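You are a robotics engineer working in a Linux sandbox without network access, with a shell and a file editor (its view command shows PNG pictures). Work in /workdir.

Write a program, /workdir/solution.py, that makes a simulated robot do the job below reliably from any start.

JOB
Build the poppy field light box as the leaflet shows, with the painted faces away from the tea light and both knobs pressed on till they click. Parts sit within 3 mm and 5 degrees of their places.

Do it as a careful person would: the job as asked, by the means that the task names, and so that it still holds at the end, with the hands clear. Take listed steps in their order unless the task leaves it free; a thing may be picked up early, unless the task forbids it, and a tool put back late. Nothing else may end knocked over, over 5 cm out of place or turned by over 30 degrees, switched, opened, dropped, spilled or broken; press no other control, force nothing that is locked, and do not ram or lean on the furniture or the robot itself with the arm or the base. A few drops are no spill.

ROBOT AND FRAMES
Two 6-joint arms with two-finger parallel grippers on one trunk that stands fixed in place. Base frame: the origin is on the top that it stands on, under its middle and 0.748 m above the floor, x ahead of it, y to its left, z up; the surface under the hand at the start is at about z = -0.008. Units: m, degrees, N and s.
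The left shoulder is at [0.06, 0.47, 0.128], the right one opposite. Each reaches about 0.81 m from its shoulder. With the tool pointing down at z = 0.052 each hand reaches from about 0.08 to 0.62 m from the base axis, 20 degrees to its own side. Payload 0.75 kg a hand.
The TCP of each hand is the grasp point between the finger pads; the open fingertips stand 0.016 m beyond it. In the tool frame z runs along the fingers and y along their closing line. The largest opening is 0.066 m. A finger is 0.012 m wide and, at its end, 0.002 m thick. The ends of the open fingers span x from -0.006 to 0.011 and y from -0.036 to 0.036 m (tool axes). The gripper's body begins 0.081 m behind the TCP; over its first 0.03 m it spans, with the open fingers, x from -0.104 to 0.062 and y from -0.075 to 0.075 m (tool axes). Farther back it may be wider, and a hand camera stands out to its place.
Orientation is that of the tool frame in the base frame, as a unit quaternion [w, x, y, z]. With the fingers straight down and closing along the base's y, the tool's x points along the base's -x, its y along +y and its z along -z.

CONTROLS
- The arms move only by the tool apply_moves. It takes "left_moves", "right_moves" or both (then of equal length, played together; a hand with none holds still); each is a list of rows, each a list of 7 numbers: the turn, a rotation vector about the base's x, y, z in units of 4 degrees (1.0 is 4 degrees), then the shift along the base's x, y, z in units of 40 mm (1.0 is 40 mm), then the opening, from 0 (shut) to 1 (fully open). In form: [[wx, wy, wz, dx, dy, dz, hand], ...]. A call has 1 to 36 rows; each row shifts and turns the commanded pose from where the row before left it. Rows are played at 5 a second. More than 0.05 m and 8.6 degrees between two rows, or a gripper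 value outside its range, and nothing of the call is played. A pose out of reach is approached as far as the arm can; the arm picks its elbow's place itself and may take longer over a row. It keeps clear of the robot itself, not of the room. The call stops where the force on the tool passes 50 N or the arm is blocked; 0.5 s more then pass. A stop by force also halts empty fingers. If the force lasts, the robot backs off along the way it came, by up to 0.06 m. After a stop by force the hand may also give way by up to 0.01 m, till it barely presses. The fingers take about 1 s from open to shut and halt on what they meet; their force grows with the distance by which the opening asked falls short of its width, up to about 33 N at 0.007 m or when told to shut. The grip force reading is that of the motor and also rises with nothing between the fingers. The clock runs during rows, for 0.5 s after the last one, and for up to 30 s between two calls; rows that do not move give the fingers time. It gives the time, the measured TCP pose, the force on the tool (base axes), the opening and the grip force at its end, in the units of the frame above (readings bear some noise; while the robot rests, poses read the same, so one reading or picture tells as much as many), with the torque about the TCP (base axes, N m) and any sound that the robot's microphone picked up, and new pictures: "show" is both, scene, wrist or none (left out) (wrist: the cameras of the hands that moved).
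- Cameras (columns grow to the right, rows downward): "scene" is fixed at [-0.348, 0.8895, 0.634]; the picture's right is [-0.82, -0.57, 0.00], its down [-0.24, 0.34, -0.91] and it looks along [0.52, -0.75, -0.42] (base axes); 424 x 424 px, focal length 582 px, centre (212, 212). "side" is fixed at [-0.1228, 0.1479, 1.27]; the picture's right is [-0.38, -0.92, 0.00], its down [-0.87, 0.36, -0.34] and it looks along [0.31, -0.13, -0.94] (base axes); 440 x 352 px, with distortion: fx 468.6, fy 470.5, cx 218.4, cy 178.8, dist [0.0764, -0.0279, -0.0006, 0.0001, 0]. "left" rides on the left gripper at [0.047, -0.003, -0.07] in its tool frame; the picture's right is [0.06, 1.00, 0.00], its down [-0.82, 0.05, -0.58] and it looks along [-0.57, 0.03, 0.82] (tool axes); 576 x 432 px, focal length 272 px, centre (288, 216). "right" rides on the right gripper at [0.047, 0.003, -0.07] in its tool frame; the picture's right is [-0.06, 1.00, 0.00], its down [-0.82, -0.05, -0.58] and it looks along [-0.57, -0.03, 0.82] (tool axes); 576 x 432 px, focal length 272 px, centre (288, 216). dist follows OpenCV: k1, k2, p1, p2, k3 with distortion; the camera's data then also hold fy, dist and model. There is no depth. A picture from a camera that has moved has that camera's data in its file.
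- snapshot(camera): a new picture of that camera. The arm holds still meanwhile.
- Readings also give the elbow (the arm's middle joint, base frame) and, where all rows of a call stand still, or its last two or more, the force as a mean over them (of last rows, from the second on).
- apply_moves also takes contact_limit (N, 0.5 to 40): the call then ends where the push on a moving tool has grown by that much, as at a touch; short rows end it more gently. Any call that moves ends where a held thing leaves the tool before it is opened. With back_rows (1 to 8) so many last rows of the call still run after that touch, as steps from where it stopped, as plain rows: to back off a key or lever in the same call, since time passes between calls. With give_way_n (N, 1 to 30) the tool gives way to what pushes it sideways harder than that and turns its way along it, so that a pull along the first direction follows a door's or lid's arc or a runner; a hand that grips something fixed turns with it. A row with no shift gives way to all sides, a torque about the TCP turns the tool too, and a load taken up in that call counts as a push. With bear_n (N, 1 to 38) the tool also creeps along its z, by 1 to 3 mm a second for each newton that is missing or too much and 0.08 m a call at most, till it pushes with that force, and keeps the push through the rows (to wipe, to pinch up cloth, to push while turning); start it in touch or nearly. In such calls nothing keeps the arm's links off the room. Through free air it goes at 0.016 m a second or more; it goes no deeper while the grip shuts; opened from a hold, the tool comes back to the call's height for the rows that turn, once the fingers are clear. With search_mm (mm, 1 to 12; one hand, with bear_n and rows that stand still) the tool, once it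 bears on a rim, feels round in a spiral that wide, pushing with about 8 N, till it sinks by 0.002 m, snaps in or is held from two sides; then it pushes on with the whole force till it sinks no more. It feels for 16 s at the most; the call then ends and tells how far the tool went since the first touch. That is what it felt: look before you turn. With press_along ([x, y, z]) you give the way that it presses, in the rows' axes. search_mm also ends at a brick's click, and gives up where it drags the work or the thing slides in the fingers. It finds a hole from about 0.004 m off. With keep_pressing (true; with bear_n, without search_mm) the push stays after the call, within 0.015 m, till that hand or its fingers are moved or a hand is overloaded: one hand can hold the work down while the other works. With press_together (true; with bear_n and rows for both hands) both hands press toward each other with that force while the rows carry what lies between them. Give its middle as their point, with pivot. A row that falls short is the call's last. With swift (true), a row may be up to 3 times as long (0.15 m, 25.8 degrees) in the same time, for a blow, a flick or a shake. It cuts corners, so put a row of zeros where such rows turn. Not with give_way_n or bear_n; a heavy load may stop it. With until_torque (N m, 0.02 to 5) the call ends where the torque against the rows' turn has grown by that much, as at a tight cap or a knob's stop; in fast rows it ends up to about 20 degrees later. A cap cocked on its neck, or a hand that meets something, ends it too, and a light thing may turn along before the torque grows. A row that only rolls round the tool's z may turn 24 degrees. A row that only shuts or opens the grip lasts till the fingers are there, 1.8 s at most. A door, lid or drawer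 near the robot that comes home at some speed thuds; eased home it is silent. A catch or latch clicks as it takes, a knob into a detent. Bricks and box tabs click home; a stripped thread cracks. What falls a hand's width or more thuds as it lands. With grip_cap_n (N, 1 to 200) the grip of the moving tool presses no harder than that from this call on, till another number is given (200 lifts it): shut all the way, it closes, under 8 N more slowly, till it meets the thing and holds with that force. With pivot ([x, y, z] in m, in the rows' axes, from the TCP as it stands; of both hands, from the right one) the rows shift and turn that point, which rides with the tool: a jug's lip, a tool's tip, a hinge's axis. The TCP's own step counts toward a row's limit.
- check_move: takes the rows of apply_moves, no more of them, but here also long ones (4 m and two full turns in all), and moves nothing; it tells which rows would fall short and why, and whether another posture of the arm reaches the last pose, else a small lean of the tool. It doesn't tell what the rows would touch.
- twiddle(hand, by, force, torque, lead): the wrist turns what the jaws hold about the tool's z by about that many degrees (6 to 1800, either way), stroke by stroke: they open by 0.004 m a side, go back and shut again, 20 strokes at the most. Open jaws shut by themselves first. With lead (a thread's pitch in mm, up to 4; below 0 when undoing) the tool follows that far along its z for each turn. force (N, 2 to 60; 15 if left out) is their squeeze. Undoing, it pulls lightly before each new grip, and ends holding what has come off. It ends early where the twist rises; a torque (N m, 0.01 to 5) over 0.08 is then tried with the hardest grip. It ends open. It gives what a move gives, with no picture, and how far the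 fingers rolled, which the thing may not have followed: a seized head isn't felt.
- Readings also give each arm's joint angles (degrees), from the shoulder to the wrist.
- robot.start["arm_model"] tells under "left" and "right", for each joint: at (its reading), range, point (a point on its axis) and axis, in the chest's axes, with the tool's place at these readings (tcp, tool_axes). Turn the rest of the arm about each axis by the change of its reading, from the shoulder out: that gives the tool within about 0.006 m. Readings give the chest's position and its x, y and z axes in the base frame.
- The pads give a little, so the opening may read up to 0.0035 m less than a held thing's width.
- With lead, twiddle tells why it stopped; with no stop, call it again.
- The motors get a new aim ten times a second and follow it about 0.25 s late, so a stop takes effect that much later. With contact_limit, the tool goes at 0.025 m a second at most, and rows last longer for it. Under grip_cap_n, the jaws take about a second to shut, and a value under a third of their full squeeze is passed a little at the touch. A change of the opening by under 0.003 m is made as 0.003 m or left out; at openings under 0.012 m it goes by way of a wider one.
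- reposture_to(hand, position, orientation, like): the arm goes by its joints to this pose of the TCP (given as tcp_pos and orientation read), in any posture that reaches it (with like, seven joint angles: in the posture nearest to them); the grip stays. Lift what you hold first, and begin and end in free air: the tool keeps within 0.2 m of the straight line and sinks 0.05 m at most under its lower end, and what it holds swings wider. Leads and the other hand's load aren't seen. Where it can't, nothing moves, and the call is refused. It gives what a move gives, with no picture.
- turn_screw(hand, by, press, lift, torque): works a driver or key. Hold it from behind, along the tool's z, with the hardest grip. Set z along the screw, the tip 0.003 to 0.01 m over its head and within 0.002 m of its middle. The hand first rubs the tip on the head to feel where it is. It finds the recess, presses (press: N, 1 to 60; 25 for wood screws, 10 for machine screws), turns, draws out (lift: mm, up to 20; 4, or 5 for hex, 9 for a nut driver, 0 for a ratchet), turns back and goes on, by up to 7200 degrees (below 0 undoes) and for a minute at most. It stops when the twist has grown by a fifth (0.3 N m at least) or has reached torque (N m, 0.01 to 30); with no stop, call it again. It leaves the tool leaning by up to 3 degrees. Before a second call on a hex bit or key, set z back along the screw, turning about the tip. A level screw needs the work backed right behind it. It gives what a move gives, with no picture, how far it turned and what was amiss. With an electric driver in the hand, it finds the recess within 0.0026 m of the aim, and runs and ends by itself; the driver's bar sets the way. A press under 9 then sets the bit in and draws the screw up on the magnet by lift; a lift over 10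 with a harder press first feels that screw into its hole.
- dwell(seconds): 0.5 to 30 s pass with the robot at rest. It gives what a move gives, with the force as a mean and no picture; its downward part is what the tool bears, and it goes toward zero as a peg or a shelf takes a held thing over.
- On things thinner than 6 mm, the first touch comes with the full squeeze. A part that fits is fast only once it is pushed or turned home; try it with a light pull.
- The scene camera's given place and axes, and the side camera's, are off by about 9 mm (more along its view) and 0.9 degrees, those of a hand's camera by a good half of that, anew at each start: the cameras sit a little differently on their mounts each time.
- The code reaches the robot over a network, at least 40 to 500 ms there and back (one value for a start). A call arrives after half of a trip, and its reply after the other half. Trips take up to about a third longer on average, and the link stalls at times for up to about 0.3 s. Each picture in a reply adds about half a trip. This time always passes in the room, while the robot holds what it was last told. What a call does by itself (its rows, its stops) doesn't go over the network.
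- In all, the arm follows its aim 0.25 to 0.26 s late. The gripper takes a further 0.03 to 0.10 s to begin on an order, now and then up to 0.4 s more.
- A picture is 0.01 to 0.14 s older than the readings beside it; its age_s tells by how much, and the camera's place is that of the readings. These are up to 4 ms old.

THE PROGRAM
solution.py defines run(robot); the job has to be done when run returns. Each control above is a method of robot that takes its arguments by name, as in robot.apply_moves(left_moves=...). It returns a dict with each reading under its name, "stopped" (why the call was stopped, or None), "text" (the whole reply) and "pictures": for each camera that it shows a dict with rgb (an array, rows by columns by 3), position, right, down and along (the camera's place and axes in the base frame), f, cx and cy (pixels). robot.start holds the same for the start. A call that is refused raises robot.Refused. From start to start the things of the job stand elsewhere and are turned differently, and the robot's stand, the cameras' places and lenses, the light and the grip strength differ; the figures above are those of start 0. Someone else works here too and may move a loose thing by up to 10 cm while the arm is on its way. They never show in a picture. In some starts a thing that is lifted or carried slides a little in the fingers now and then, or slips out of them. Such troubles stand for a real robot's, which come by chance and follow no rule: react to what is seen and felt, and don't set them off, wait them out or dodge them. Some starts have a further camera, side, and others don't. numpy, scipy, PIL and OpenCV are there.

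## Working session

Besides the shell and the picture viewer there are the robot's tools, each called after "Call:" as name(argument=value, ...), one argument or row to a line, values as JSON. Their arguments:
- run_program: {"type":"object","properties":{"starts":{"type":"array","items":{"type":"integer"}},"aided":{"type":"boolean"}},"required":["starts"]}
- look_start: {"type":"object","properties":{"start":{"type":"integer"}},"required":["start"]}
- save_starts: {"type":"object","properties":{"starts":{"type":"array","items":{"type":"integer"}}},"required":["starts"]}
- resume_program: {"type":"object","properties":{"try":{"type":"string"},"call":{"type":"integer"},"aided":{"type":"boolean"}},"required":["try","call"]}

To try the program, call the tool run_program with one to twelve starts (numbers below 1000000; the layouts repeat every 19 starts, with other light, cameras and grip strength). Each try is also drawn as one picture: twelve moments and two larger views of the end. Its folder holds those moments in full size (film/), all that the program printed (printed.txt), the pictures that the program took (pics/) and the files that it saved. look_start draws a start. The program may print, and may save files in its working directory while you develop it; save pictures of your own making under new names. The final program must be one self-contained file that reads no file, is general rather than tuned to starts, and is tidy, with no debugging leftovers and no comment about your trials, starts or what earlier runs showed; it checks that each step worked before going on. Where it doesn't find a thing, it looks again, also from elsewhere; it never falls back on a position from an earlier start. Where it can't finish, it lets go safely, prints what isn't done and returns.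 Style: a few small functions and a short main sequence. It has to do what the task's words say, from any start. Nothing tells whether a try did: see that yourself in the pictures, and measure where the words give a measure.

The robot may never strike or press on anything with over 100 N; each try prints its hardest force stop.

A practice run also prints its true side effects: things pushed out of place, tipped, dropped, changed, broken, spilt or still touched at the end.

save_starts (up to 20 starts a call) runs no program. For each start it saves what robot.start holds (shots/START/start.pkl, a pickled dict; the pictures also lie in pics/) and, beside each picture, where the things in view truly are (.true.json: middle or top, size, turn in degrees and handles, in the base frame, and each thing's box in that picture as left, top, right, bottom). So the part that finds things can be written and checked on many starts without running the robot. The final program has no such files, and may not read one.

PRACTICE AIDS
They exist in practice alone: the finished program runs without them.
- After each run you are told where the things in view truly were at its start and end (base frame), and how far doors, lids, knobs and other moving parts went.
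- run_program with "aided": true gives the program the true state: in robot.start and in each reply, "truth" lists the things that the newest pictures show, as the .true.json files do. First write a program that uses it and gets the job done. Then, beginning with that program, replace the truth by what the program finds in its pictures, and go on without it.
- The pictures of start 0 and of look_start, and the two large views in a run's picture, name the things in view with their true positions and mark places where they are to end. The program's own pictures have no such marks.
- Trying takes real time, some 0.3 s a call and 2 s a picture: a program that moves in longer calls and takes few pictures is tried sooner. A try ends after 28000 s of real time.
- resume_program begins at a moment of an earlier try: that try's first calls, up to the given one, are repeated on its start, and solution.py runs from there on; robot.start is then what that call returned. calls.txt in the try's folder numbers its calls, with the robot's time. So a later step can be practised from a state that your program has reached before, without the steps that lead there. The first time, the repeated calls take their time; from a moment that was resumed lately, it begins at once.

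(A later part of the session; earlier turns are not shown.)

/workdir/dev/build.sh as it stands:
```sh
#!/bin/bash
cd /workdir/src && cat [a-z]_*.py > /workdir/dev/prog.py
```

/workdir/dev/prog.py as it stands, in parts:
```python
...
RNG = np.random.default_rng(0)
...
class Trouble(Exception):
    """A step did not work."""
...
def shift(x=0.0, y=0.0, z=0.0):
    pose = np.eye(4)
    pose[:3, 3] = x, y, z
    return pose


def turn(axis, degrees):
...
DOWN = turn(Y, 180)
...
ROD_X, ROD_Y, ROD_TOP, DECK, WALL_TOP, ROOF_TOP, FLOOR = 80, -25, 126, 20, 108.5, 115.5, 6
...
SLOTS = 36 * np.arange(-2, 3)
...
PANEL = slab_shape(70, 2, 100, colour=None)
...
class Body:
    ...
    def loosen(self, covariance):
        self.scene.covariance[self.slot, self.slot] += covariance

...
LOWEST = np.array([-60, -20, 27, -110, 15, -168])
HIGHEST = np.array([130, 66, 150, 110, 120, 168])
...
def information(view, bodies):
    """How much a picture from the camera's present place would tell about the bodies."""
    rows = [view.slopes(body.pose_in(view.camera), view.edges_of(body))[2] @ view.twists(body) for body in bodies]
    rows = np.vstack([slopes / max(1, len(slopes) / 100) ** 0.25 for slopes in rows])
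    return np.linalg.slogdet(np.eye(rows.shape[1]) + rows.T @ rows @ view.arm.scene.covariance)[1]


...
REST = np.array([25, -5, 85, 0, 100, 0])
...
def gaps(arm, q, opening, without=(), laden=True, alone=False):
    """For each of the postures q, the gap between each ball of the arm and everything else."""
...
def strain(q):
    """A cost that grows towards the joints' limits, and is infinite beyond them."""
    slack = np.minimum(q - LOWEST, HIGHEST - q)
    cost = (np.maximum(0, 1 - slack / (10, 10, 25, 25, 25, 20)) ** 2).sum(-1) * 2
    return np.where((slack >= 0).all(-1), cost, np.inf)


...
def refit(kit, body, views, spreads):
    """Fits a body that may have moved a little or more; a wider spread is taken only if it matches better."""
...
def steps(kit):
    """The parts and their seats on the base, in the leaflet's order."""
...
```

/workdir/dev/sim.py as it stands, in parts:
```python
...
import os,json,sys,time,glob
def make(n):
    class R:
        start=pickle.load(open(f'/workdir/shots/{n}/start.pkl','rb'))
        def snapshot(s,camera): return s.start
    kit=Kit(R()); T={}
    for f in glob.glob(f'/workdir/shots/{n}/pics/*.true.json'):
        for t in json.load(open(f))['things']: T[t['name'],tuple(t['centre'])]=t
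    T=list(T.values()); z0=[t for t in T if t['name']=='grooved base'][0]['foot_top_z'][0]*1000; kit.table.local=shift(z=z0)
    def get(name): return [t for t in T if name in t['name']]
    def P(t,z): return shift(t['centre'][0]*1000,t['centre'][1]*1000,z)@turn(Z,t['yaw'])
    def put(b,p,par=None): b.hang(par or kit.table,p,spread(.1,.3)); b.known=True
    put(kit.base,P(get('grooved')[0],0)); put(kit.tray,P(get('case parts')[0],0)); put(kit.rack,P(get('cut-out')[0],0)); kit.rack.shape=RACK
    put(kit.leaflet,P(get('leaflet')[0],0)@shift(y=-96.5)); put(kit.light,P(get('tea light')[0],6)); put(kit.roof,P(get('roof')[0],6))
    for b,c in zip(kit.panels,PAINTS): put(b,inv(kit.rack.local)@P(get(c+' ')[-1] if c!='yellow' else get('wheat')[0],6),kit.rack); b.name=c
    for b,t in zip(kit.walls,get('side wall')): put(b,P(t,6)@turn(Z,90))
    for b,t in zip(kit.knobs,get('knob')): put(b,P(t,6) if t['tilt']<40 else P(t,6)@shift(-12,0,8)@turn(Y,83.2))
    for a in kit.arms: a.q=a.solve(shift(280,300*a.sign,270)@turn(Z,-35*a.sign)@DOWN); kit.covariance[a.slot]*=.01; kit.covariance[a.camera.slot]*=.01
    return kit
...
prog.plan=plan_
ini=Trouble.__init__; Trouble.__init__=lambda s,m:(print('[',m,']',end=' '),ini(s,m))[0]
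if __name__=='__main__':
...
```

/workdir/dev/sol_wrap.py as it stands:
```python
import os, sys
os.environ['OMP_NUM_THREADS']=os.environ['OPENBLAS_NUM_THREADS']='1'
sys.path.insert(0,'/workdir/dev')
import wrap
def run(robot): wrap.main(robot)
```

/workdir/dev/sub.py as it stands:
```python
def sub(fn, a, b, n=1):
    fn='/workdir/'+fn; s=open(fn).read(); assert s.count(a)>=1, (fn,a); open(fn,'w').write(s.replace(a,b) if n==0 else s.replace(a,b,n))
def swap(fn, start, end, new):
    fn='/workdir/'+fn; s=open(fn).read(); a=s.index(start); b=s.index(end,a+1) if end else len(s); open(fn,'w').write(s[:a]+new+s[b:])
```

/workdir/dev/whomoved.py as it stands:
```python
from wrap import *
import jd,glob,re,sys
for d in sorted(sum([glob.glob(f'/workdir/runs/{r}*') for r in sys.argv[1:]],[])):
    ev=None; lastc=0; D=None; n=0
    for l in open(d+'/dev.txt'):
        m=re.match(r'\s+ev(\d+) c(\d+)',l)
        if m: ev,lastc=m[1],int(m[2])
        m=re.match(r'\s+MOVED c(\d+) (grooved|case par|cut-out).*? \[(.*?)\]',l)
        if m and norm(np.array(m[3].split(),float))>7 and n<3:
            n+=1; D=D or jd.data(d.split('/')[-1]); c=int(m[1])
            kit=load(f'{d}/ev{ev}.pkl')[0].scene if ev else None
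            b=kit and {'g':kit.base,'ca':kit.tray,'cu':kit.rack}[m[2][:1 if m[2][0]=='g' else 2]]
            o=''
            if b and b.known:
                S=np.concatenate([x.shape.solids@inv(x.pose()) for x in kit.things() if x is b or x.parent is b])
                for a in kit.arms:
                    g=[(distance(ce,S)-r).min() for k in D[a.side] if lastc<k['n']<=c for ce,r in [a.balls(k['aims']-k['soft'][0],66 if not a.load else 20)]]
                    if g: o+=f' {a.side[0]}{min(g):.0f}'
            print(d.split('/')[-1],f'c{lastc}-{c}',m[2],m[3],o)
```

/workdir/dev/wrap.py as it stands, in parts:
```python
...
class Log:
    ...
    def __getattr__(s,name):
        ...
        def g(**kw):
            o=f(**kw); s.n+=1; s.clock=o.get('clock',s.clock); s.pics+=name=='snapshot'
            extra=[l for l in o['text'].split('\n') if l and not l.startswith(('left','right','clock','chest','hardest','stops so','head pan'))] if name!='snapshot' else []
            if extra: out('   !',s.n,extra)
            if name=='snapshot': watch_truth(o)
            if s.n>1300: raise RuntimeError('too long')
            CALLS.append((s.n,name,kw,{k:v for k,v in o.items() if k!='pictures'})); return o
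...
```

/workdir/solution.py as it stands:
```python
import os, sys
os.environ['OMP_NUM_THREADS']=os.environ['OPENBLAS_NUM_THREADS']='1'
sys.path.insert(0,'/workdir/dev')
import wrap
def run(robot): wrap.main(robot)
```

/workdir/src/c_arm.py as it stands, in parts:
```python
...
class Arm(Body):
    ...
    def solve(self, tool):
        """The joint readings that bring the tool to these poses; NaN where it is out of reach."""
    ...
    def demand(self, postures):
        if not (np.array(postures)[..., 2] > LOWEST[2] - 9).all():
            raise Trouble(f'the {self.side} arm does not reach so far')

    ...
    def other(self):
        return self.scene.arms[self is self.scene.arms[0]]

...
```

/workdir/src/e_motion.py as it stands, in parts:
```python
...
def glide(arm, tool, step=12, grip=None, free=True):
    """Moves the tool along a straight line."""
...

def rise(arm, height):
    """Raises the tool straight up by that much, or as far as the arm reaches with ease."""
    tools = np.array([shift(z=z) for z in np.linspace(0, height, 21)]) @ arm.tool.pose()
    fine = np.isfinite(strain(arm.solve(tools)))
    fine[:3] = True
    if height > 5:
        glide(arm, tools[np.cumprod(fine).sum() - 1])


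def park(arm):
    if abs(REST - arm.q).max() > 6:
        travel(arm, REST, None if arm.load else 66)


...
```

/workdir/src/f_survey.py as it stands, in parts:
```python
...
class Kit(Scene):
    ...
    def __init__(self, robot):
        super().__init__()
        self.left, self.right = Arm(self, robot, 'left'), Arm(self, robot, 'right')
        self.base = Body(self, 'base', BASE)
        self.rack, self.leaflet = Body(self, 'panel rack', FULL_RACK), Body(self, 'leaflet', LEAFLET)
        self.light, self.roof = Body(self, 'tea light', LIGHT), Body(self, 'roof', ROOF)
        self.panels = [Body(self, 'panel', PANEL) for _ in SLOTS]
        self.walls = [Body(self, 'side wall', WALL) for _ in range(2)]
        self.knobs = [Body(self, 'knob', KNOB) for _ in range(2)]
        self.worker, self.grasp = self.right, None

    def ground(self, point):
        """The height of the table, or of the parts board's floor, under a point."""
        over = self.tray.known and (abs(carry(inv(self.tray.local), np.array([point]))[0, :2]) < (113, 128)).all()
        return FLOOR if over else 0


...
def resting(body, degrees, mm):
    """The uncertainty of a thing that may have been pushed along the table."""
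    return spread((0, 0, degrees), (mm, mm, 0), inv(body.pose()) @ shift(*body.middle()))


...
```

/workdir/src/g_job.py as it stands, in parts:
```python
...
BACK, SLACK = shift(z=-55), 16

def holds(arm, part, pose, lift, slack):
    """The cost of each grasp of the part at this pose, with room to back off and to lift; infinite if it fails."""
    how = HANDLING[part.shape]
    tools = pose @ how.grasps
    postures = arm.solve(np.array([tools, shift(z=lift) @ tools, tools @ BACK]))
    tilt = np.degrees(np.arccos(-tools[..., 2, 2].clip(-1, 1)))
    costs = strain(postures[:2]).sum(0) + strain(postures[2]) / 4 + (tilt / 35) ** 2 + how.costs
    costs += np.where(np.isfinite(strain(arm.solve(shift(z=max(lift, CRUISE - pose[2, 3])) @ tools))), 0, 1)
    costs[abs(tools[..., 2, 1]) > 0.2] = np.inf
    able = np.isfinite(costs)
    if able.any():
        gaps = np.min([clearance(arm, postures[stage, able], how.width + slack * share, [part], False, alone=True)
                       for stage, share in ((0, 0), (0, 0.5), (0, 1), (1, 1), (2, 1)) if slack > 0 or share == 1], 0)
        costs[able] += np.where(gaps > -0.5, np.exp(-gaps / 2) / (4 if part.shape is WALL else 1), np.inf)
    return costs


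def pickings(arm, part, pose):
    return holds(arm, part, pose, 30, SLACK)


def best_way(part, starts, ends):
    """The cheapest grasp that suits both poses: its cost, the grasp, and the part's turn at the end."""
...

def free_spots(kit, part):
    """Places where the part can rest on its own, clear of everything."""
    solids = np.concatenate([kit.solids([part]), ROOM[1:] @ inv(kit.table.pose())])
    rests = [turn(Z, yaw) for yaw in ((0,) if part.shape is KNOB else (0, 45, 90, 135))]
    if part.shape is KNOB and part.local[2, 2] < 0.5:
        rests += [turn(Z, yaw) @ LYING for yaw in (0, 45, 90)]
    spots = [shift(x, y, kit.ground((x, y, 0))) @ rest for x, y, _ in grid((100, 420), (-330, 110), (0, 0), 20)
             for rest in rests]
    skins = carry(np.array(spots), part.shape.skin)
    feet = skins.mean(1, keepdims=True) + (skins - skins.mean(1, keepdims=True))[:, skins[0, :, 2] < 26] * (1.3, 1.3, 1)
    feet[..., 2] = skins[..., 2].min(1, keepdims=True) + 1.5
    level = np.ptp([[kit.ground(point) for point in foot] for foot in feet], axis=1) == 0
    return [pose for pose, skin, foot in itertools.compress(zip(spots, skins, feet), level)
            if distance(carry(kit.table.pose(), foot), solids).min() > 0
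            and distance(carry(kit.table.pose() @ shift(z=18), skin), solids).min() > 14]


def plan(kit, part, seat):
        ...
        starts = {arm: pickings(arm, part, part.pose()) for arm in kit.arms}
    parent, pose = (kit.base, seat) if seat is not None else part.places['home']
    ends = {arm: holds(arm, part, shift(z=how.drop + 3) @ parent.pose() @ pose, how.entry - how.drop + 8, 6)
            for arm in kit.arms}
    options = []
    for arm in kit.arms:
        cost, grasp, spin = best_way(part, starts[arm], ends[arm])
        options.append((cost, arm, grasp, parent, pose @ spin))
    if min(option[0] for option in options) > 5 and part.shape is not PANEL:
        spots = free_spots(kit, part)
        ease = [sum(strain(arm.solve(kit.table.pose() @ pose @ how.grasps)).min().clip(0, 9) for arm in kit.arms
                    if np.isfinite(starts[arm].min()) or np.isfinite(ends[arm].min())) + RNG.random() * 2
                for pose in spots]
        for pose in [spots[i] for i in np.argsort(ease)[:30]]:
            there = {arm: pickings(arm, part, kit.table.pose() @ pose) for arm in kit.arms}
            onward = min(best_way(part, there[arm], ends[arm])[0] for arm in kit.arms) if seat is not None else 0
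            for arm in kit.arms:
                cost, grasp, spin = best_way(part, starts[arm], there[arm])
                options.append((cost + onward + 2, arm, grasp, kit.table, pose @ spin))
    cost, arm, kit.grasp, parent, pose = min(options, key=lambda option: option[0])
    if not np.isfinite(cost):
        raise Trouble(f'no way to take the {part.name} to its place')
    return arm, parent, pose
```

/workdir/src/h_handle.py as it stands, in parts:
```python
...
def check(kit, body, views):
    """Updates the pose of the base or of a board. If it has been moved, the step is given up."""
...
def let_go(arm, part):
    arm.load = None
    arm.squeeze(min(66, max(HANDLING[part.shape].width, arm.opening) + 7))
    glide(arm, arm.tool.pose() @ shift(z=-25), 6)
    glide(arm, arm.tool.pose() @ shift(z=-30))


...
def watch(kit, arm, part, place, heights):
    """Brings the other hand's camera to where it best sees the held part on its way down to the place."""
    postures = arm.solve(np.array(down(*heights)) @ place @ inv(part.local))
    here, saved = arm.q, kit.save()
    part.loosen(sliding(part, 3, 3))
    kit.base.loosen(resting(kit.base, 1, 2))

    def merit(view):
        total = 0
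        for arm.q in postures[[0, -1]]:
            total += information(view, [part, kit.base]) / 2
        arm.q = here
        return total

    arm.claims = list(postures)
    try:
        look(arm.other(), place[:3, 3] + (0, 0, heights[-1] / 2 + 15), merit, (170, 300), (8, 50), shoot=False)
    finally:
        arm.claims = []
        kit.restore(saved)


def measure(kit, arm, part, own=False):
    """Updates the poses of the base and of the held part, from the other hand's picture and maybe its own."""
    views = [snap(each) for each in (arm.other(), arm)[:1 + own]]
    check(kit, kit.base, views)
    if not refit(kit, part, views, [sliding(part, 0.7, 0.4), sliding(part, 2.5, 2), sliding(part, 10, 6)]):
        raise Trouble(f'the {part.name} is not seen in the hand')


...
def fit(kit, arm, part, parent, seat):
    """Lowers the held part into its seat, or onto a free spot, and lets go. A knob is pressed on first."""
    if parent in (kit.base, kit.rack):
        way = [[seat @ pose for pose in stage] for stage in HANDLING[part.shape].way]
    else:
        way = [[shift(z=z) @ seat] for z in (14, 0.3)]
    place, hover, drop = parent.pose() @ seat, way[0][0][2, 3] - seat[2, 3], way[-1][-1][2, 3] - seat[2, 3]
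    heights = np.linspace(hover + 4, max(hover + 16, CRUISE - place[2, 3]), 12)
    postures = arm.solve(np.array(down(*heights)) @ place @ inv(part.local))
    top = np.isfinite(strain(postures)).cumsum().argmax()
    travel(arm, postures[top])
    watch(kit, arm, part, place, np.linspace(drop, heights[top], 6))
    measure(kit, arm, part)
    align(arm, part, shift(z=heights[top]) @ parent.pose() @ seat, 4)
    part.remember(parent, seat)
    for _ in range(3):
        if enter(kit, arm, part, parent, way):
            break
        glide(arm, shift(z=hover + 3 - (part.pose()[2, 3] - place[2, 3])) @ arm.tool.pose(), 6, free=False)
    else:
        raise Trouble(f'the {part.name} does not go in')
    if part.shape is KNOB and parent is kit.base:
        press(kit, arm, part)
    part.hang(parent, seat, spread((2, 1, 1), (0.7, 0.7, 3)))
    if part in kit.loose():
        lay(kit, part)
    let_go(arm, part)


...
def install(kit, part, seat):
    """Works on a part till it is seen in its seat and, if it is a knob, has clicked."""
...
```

```bash
cd /workdir/dev && export OMP_NUM_THREADS=1 && python - <<'E'
from sub import *
sub('src/g_job.py','def holds(arm, part, pose, lift, slack):','def holds(arm, part, pose, lift, slack, back=shift(z=-30)):')
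sub('src/g_job.py','tools @ BACK]','tools @ back]')
sub('src/g_job.py','holds(arm, part, pose, 30, SLACK)','holds(arm, part, pose, 30, SLACK, BACK)')
sub('src/g_job.py','''def free_spots(kit, part):
    """Places where''','''def free_slots(kit, panel):
    taken = [other.local[1, 3] for other in kit.panels if other.parent is kit.rack and other is not panel]
    return [shift(0, y, FLOOR) @ turn(Z, yaw) for y in SLOTS for yaw in (0, 180) if (abs(y - np.array(taken)) > 9).all()]


def free_spots(kit, part):
    """Places on the table where''')
swap('src/g_job.py','    if min(option[0] for option','    cost, arm, kit.grasp','''    ground, find_spots, bother = (kit.rack, free_slots, 5) if part.shape is PANEL else (kit.table, free_spots, 2)
    if min(option[0] for option in options) > 5:
        spots = find_spots(kit, part)
        ease = [sum(strain(arm.solve(ground.pose() @ pose @ how.grasps)).min().clip(0, 9) for arm in kit.arms
                    if np.isfinite(starts[arm].min()) or np.isfinite(ends[arm].min())) + RNG.random() * 2
                for pose in spots]
        for pose in [spots[i] for i in np.argsort(ease)[:30]]:
            there = {arm: pickings(arm, part, ground.pose() @ pose) for arm in kit.arms}
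            onward = min(best_way(part, there[arm], ends[arm])[0] for arm in kit.arms) if seat is not None else 0
            for arm in kit.arms:
                cost, grasp, spin = best_way(part, starts[arm], there[arm])
                options.append((cost + onward + bother, arm, grasp, ground, pose @ spin))
''')
sub('src/f_survey.py','self.worker, self.grasp = self.right, None','self.worker, self.grasp, self.target = self.right, None, self.base')
sub('src/h_handle.py','kit.base.loosen(resting(kit.base, 1, 2))','kit.target.loosen(resting(kit.target, 1, 2))')
sub('src/h_handle.py','total += information(view, [part, kit.base])','total += information(view, [part, kit.target])')
sub('src/h_handle.py','''    check(kit, kit.base, views)
    if not refit''','''    check(kit, kit.target, views)
    if not refit''')
sub('src/h_handle.py','poses of the base and of the held part','poses of the held part and of its target')
sub('src/h_handle.py','''    if parent in (kit.base, kit.rack):
''','''    kit.target = parent if parent.shape else kit.base
    if parent in (kit.base, kit.rack):
''')
sub('dev/wrap.py',"not l.startswith(('left','right',","not l.startswith(('left_','right_','left joints','right joints',")
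sub('dev/sim.py','''a.q=a.solve(shift(280,300*a.sign,270)@turn(Z,-35*a.sign)@DOWN);''','''a.q=REST*1.; a.local=G.standard_normal(6)*(1,1,1,2,2,2)*(seed>18);''')
sub('dev/sim.py','''def make(n):
''','''def make(seed):
    n=seed%19; G=np.random.default_rng(seed)
''')
sub('dev/sim.py',"print('[',m,']',end=' ')","print('['+m[:14]+']',end='')")
E
bash build.sh;  (timeout 550 python sim.py 18 37 56 2 21 40 6 25 44 9 28 47 > o1.txt & timeout 550 python sim.py 29 31 48 50 26 45 27 33 35 36 20 23 > o2.txt; wait); cat o1.txt o2.txt | sed -E 's/(te|si|ro|kn):[lr][0-9]+\/[0-9]+(>\[[^]]*\])? //g; s/[a-z]{2}:l[0-9]+\/[0-9]+ //g' | cut -c1-200
```

```text
18: re:l20/20>[ 0 72] lr25s
37: re:l20/20>[ 0 72] lr21s
56: re:l20/20>[ 0 72] lr28s
2: rr23s
21: re:r30/30 rr20s
40: rr26s
6: 29: ll13s
31: ll22s
48: ll17s
50: ll19s
26: lr16s
45: lr14s
27: rr21s
33: ll23s
35: lr14s
36: rr19s
20: ll20s
23: rl15sTraceback (most recent call last):
  File "/workdir/dev/sim.py", line 48, in <module>
    install(kit,part,seat)
    ~~~~~~~^^^^^^^^^^^^^^^
  File "/workdir/dev/prog.py", line 1550, in install
    move(kit, part, seat)
    ~~~~^^^^^^^^^^^^^^^^^
  File "/workdir/dev/prog.py", line 1537, in move
    fit(kit, arm, part, parent, place)
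    ~~~^^^^^^^^^^^^^^^^^^^^^^^^^^^^^^^
  File "/workdir/dev/prog.py", line 1440, in fit
    let_go(arm, part)
    ~~~~~~^^^^^^^^^^^
  File "/workdir/dev/prog.py", line 1316, in let_go
    glide(arm, arm.tool.pose() @ shift(z=-30))
    ~~~~~^^^^^^^^^^^^^^^^^^^^^^^^^^^^^^^^^^^^^
  File "/workdir/dev/prog.py", line 857, in glide
    arm.follow(path, grip, free)
    ~~~~~~~~~~^^^^^^^^^^^^^^^^^^
  File "/workdir/dev/sim.py", line 24, in follow
    assert np.isfinite(path).all(); s.q=path[-1]
           ~~~~~~~~~~~~~~~~~~~~~^^
AssertionError
```

```bash
cd /workdir/dev && export OMP_NUM_THREADS=1 && python - <<'E'
from sub import *
sub('src/h_handle.py','    glide(arm, arm.tool.pose() @ shift(z=-30))\n','    rise(arm, 30)\n')
swap('src/e_motion.py','def rise','def park','''def rise(arm, height):
    """Raises the tool straight up by that much, or as far as its joints allow."""
    tools = np.array([shift(z=z) for z in np.linspace(0, max(height, 0), 21)]) @ arm.tool.pose()
    postures = arm.solve(tools)
    fine = ((postures > np.minimum(LOWEST, arm.q - 2)) & (postures < np.maximum(HIGHEST, arm.q + 2))).all(1)
    top = tools[np.cumprod(fine[1:]).sum()]
    if top[2, 3] > tools[0, 2, 3] + 5:
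        glide(arm, top)


''')
sub('dev/sim.py','assert np.isfinite(path).all()','s.demand(path)')
E
bash build.sh;  (timeout 550 python sim.py 6 25 44 9 28 47 22 24 > o1.txt & timeout 550 python sim.py 63 82 59 78 30 32 34 19 > o2.txt; wait); cat o1.txt o2.txt | sed -E 's/(te|si|ro|kn):[lr][0-9]+\/[0-9]+(>\[[^]]*\])? //g; s/[a-z]{2}:l[0-9]+\/[0-9]+ //g' | cut -c1-200 | tr '\n' ';'; echo; awk '/STEP 10/{p=1} p' ../runs/021_start23/dev.txt | head -20 | cut -c1-130;  python ev.py -70 -n -a -s3 021_start23:204,207
```

```text
6: rr21s;25: rr28s;44: rr32s;9: [no free way fo][no free way fo]ll40s;28: ll26s;47: [no free way fo]ll27s;22: rl14s;24: ll15s;63: rr16s;82: rr19s;59: re:r30/30 gr:r40/40 rr30s;78: rr31s;30: ll21s;32: rl20s;34: rl19s;19: lr16s;
STEP 10 c360 knob
PLAN c360 knob right tilt 43/40 base [ 80. -25. 116.]
  travel c361 left [ 39. -14.  98.  -2.  93.   4.] err [-0.4  0.5 -0.   0.4 -0.1 -0.4]
  travel c362 right [ 78.  19. 112. -37.  83. 140.] err [ 0.2  0.1 -0.2  0.4  0.2 -0.2]
  ev203 c363 r  ok  parts board [ 234.9 -239.     0. ] yaw -93.9 tilt 0.0 match 0.82 on table n [78] S0 0.1s
  ev204 c363 r  BAD knob [15.7 32.3 14. ] yaw -136.9 tilt 83.2 match 0.51 on parts board n [32] S0 0.1s
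  ev205 c363 r G13 ok  knob [ 257.9 -235.3   14. ] yaw -61.7 tilt 83.2 match 0.85 on table n [37] S0 0.7s
  ev206 c363 r  ok  knob [-5.4 22.9 14. ] yaw 31.6 tilt 83.2 match 0.86 on parts board n [37] S0 0.0s
  TROUBLE 363 the knob has moved
PLAN c364 knob right tilt 43/40 base [ 80. -25. 116.]
  travel c366 right [  13.    6.  131.   41.   66. -136.] err [-0.4  0.1 -0.2 -0.3 -0.1 -0. ]
  ev207 c367 r  ok  parts board [ 234.9 -238.8    0. ] yaw -93.8 tilt 0.0 match 0.80 on table n [95] S0 0.1s
  ev208 c367 r  ok  knob [-4.3 21.6 14. ] yaw 32.9 tilt 83.2 match 0.64 on parts board n [32] S0 0.0s
  settle 1.42 in 0
  settle 0.45 in 0
 squeeze c370 0 -> 17.8 F 22.6
  travel c374 right [70. 21. 81. 36. 78. 85.] err [ 0.1 -0.1 -0.1 -0.3 -0.1  0.3]
  travel c375 left [ 32.  -0. 140.  87.  83.  37.] err [ 0.  -0.  -0.2 -0.2  0.1 -0.1]
  MOVED c376 case parts boa [-7. -4.  0.] at [ 229. -244.    0.] yaw -95.0 tilt 0
  ev209 c376 l  ok  base [180.5   5.2   0. ] yaw -165.8 tilt 0.0 match 0.79 on table n [101] S0 0.1s
021_start23 204 knob [15.7 32.3 14. ] yaw -136.9 tilt 83.2 match 0.78
021_start23 207 parts board [ 234.9 -239.     0. ] yaw -93.9 tilt 0.0 match 0.82
```

View /workdir/dev/m.png

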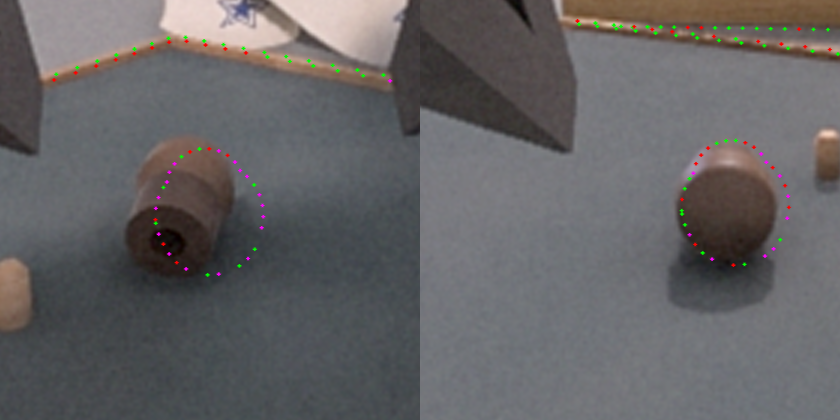

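```bash
cd /workdir/dev && export OMP_NUM_THREADS=1 && python - <<'E'
from sub import *
sub('src/h_handle.py','''        let_go(arm, part)
        raise Trouble(f'the {part.name} was missed')''','''        let_go(arm, part)
        part.known = False
        raise Trouble(f'the {part.name} was missed')''')
E
bash build.sh; grep "^9:" o1.txt; python - <<'E'
from sim import *
import traceback
R0=prog.route
def route_(arm,goal,opening,m):
    t=time.time(); w=R0(arm,goal,opening,m)
    if not w:
        g=gaps(arm,np.array([arm.q,goal]),opening); print('\nNOWAY',m,[f.name for f in traceback.extract_stack()[-4:-2]],arm.side,arm.q.round(),goal.round(),g.min(1).round(),g.argmin(1),f'{time.time()-t:.1f}')
    return w
prog.route=route_
kit=make(9)
for i,(part,seat) in enumerate(list(steps(kit))): CUR[0]=part; install(kit,part,seat)
E
```

```text
9: te:r0/0 [no free way fo][no free way fo]bl:l10/10 pu:l10/10 ye:l0/0 re:l10/10 gr:l0/0 si:r10/10>[360 -30] si:l20/20 si:r0/0 llro:r0/0 kn:r3/3>[ 248 -190] kn:r43/40 kn:r43/40 40s
te:r0/0 
NOWAY 20 ['watch', 'look'] left [ 25.  -5.  85.   0. 100.   0.] [ 90.  -1. 123. -65.  47.  97.] [33. 18.] [57 17] 1.3
bl:l10/10 pu:l10/10 ye:l0/0 
NOWAY 20 ['watch', 'look'] right [ 25.  -5.  85.   0. 100.   0.] [ 92.  -4. 130. -67.  31.  89.] [33. 21.] [57 40] 2.4
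re:l10/10 
NOWAY 20 ['pick', 'park'] right [ 92.  -4. 130. -67.  31.  89.] [ 25  -5  85   0 100   0] [21. 33.] [40 57] 0.9
gr:l0/0 si:r10/10>[360 -30] si:l20/20 si:r0/0 ro:r0/0 kn:r3/3>[ 188 -170] kn:r43/40 kn:r43/40 
```

```bash
cd /workdir && cp -r src src_v5
cp dev/sol_wrap.py solution.py
```

```text
(no output)
```

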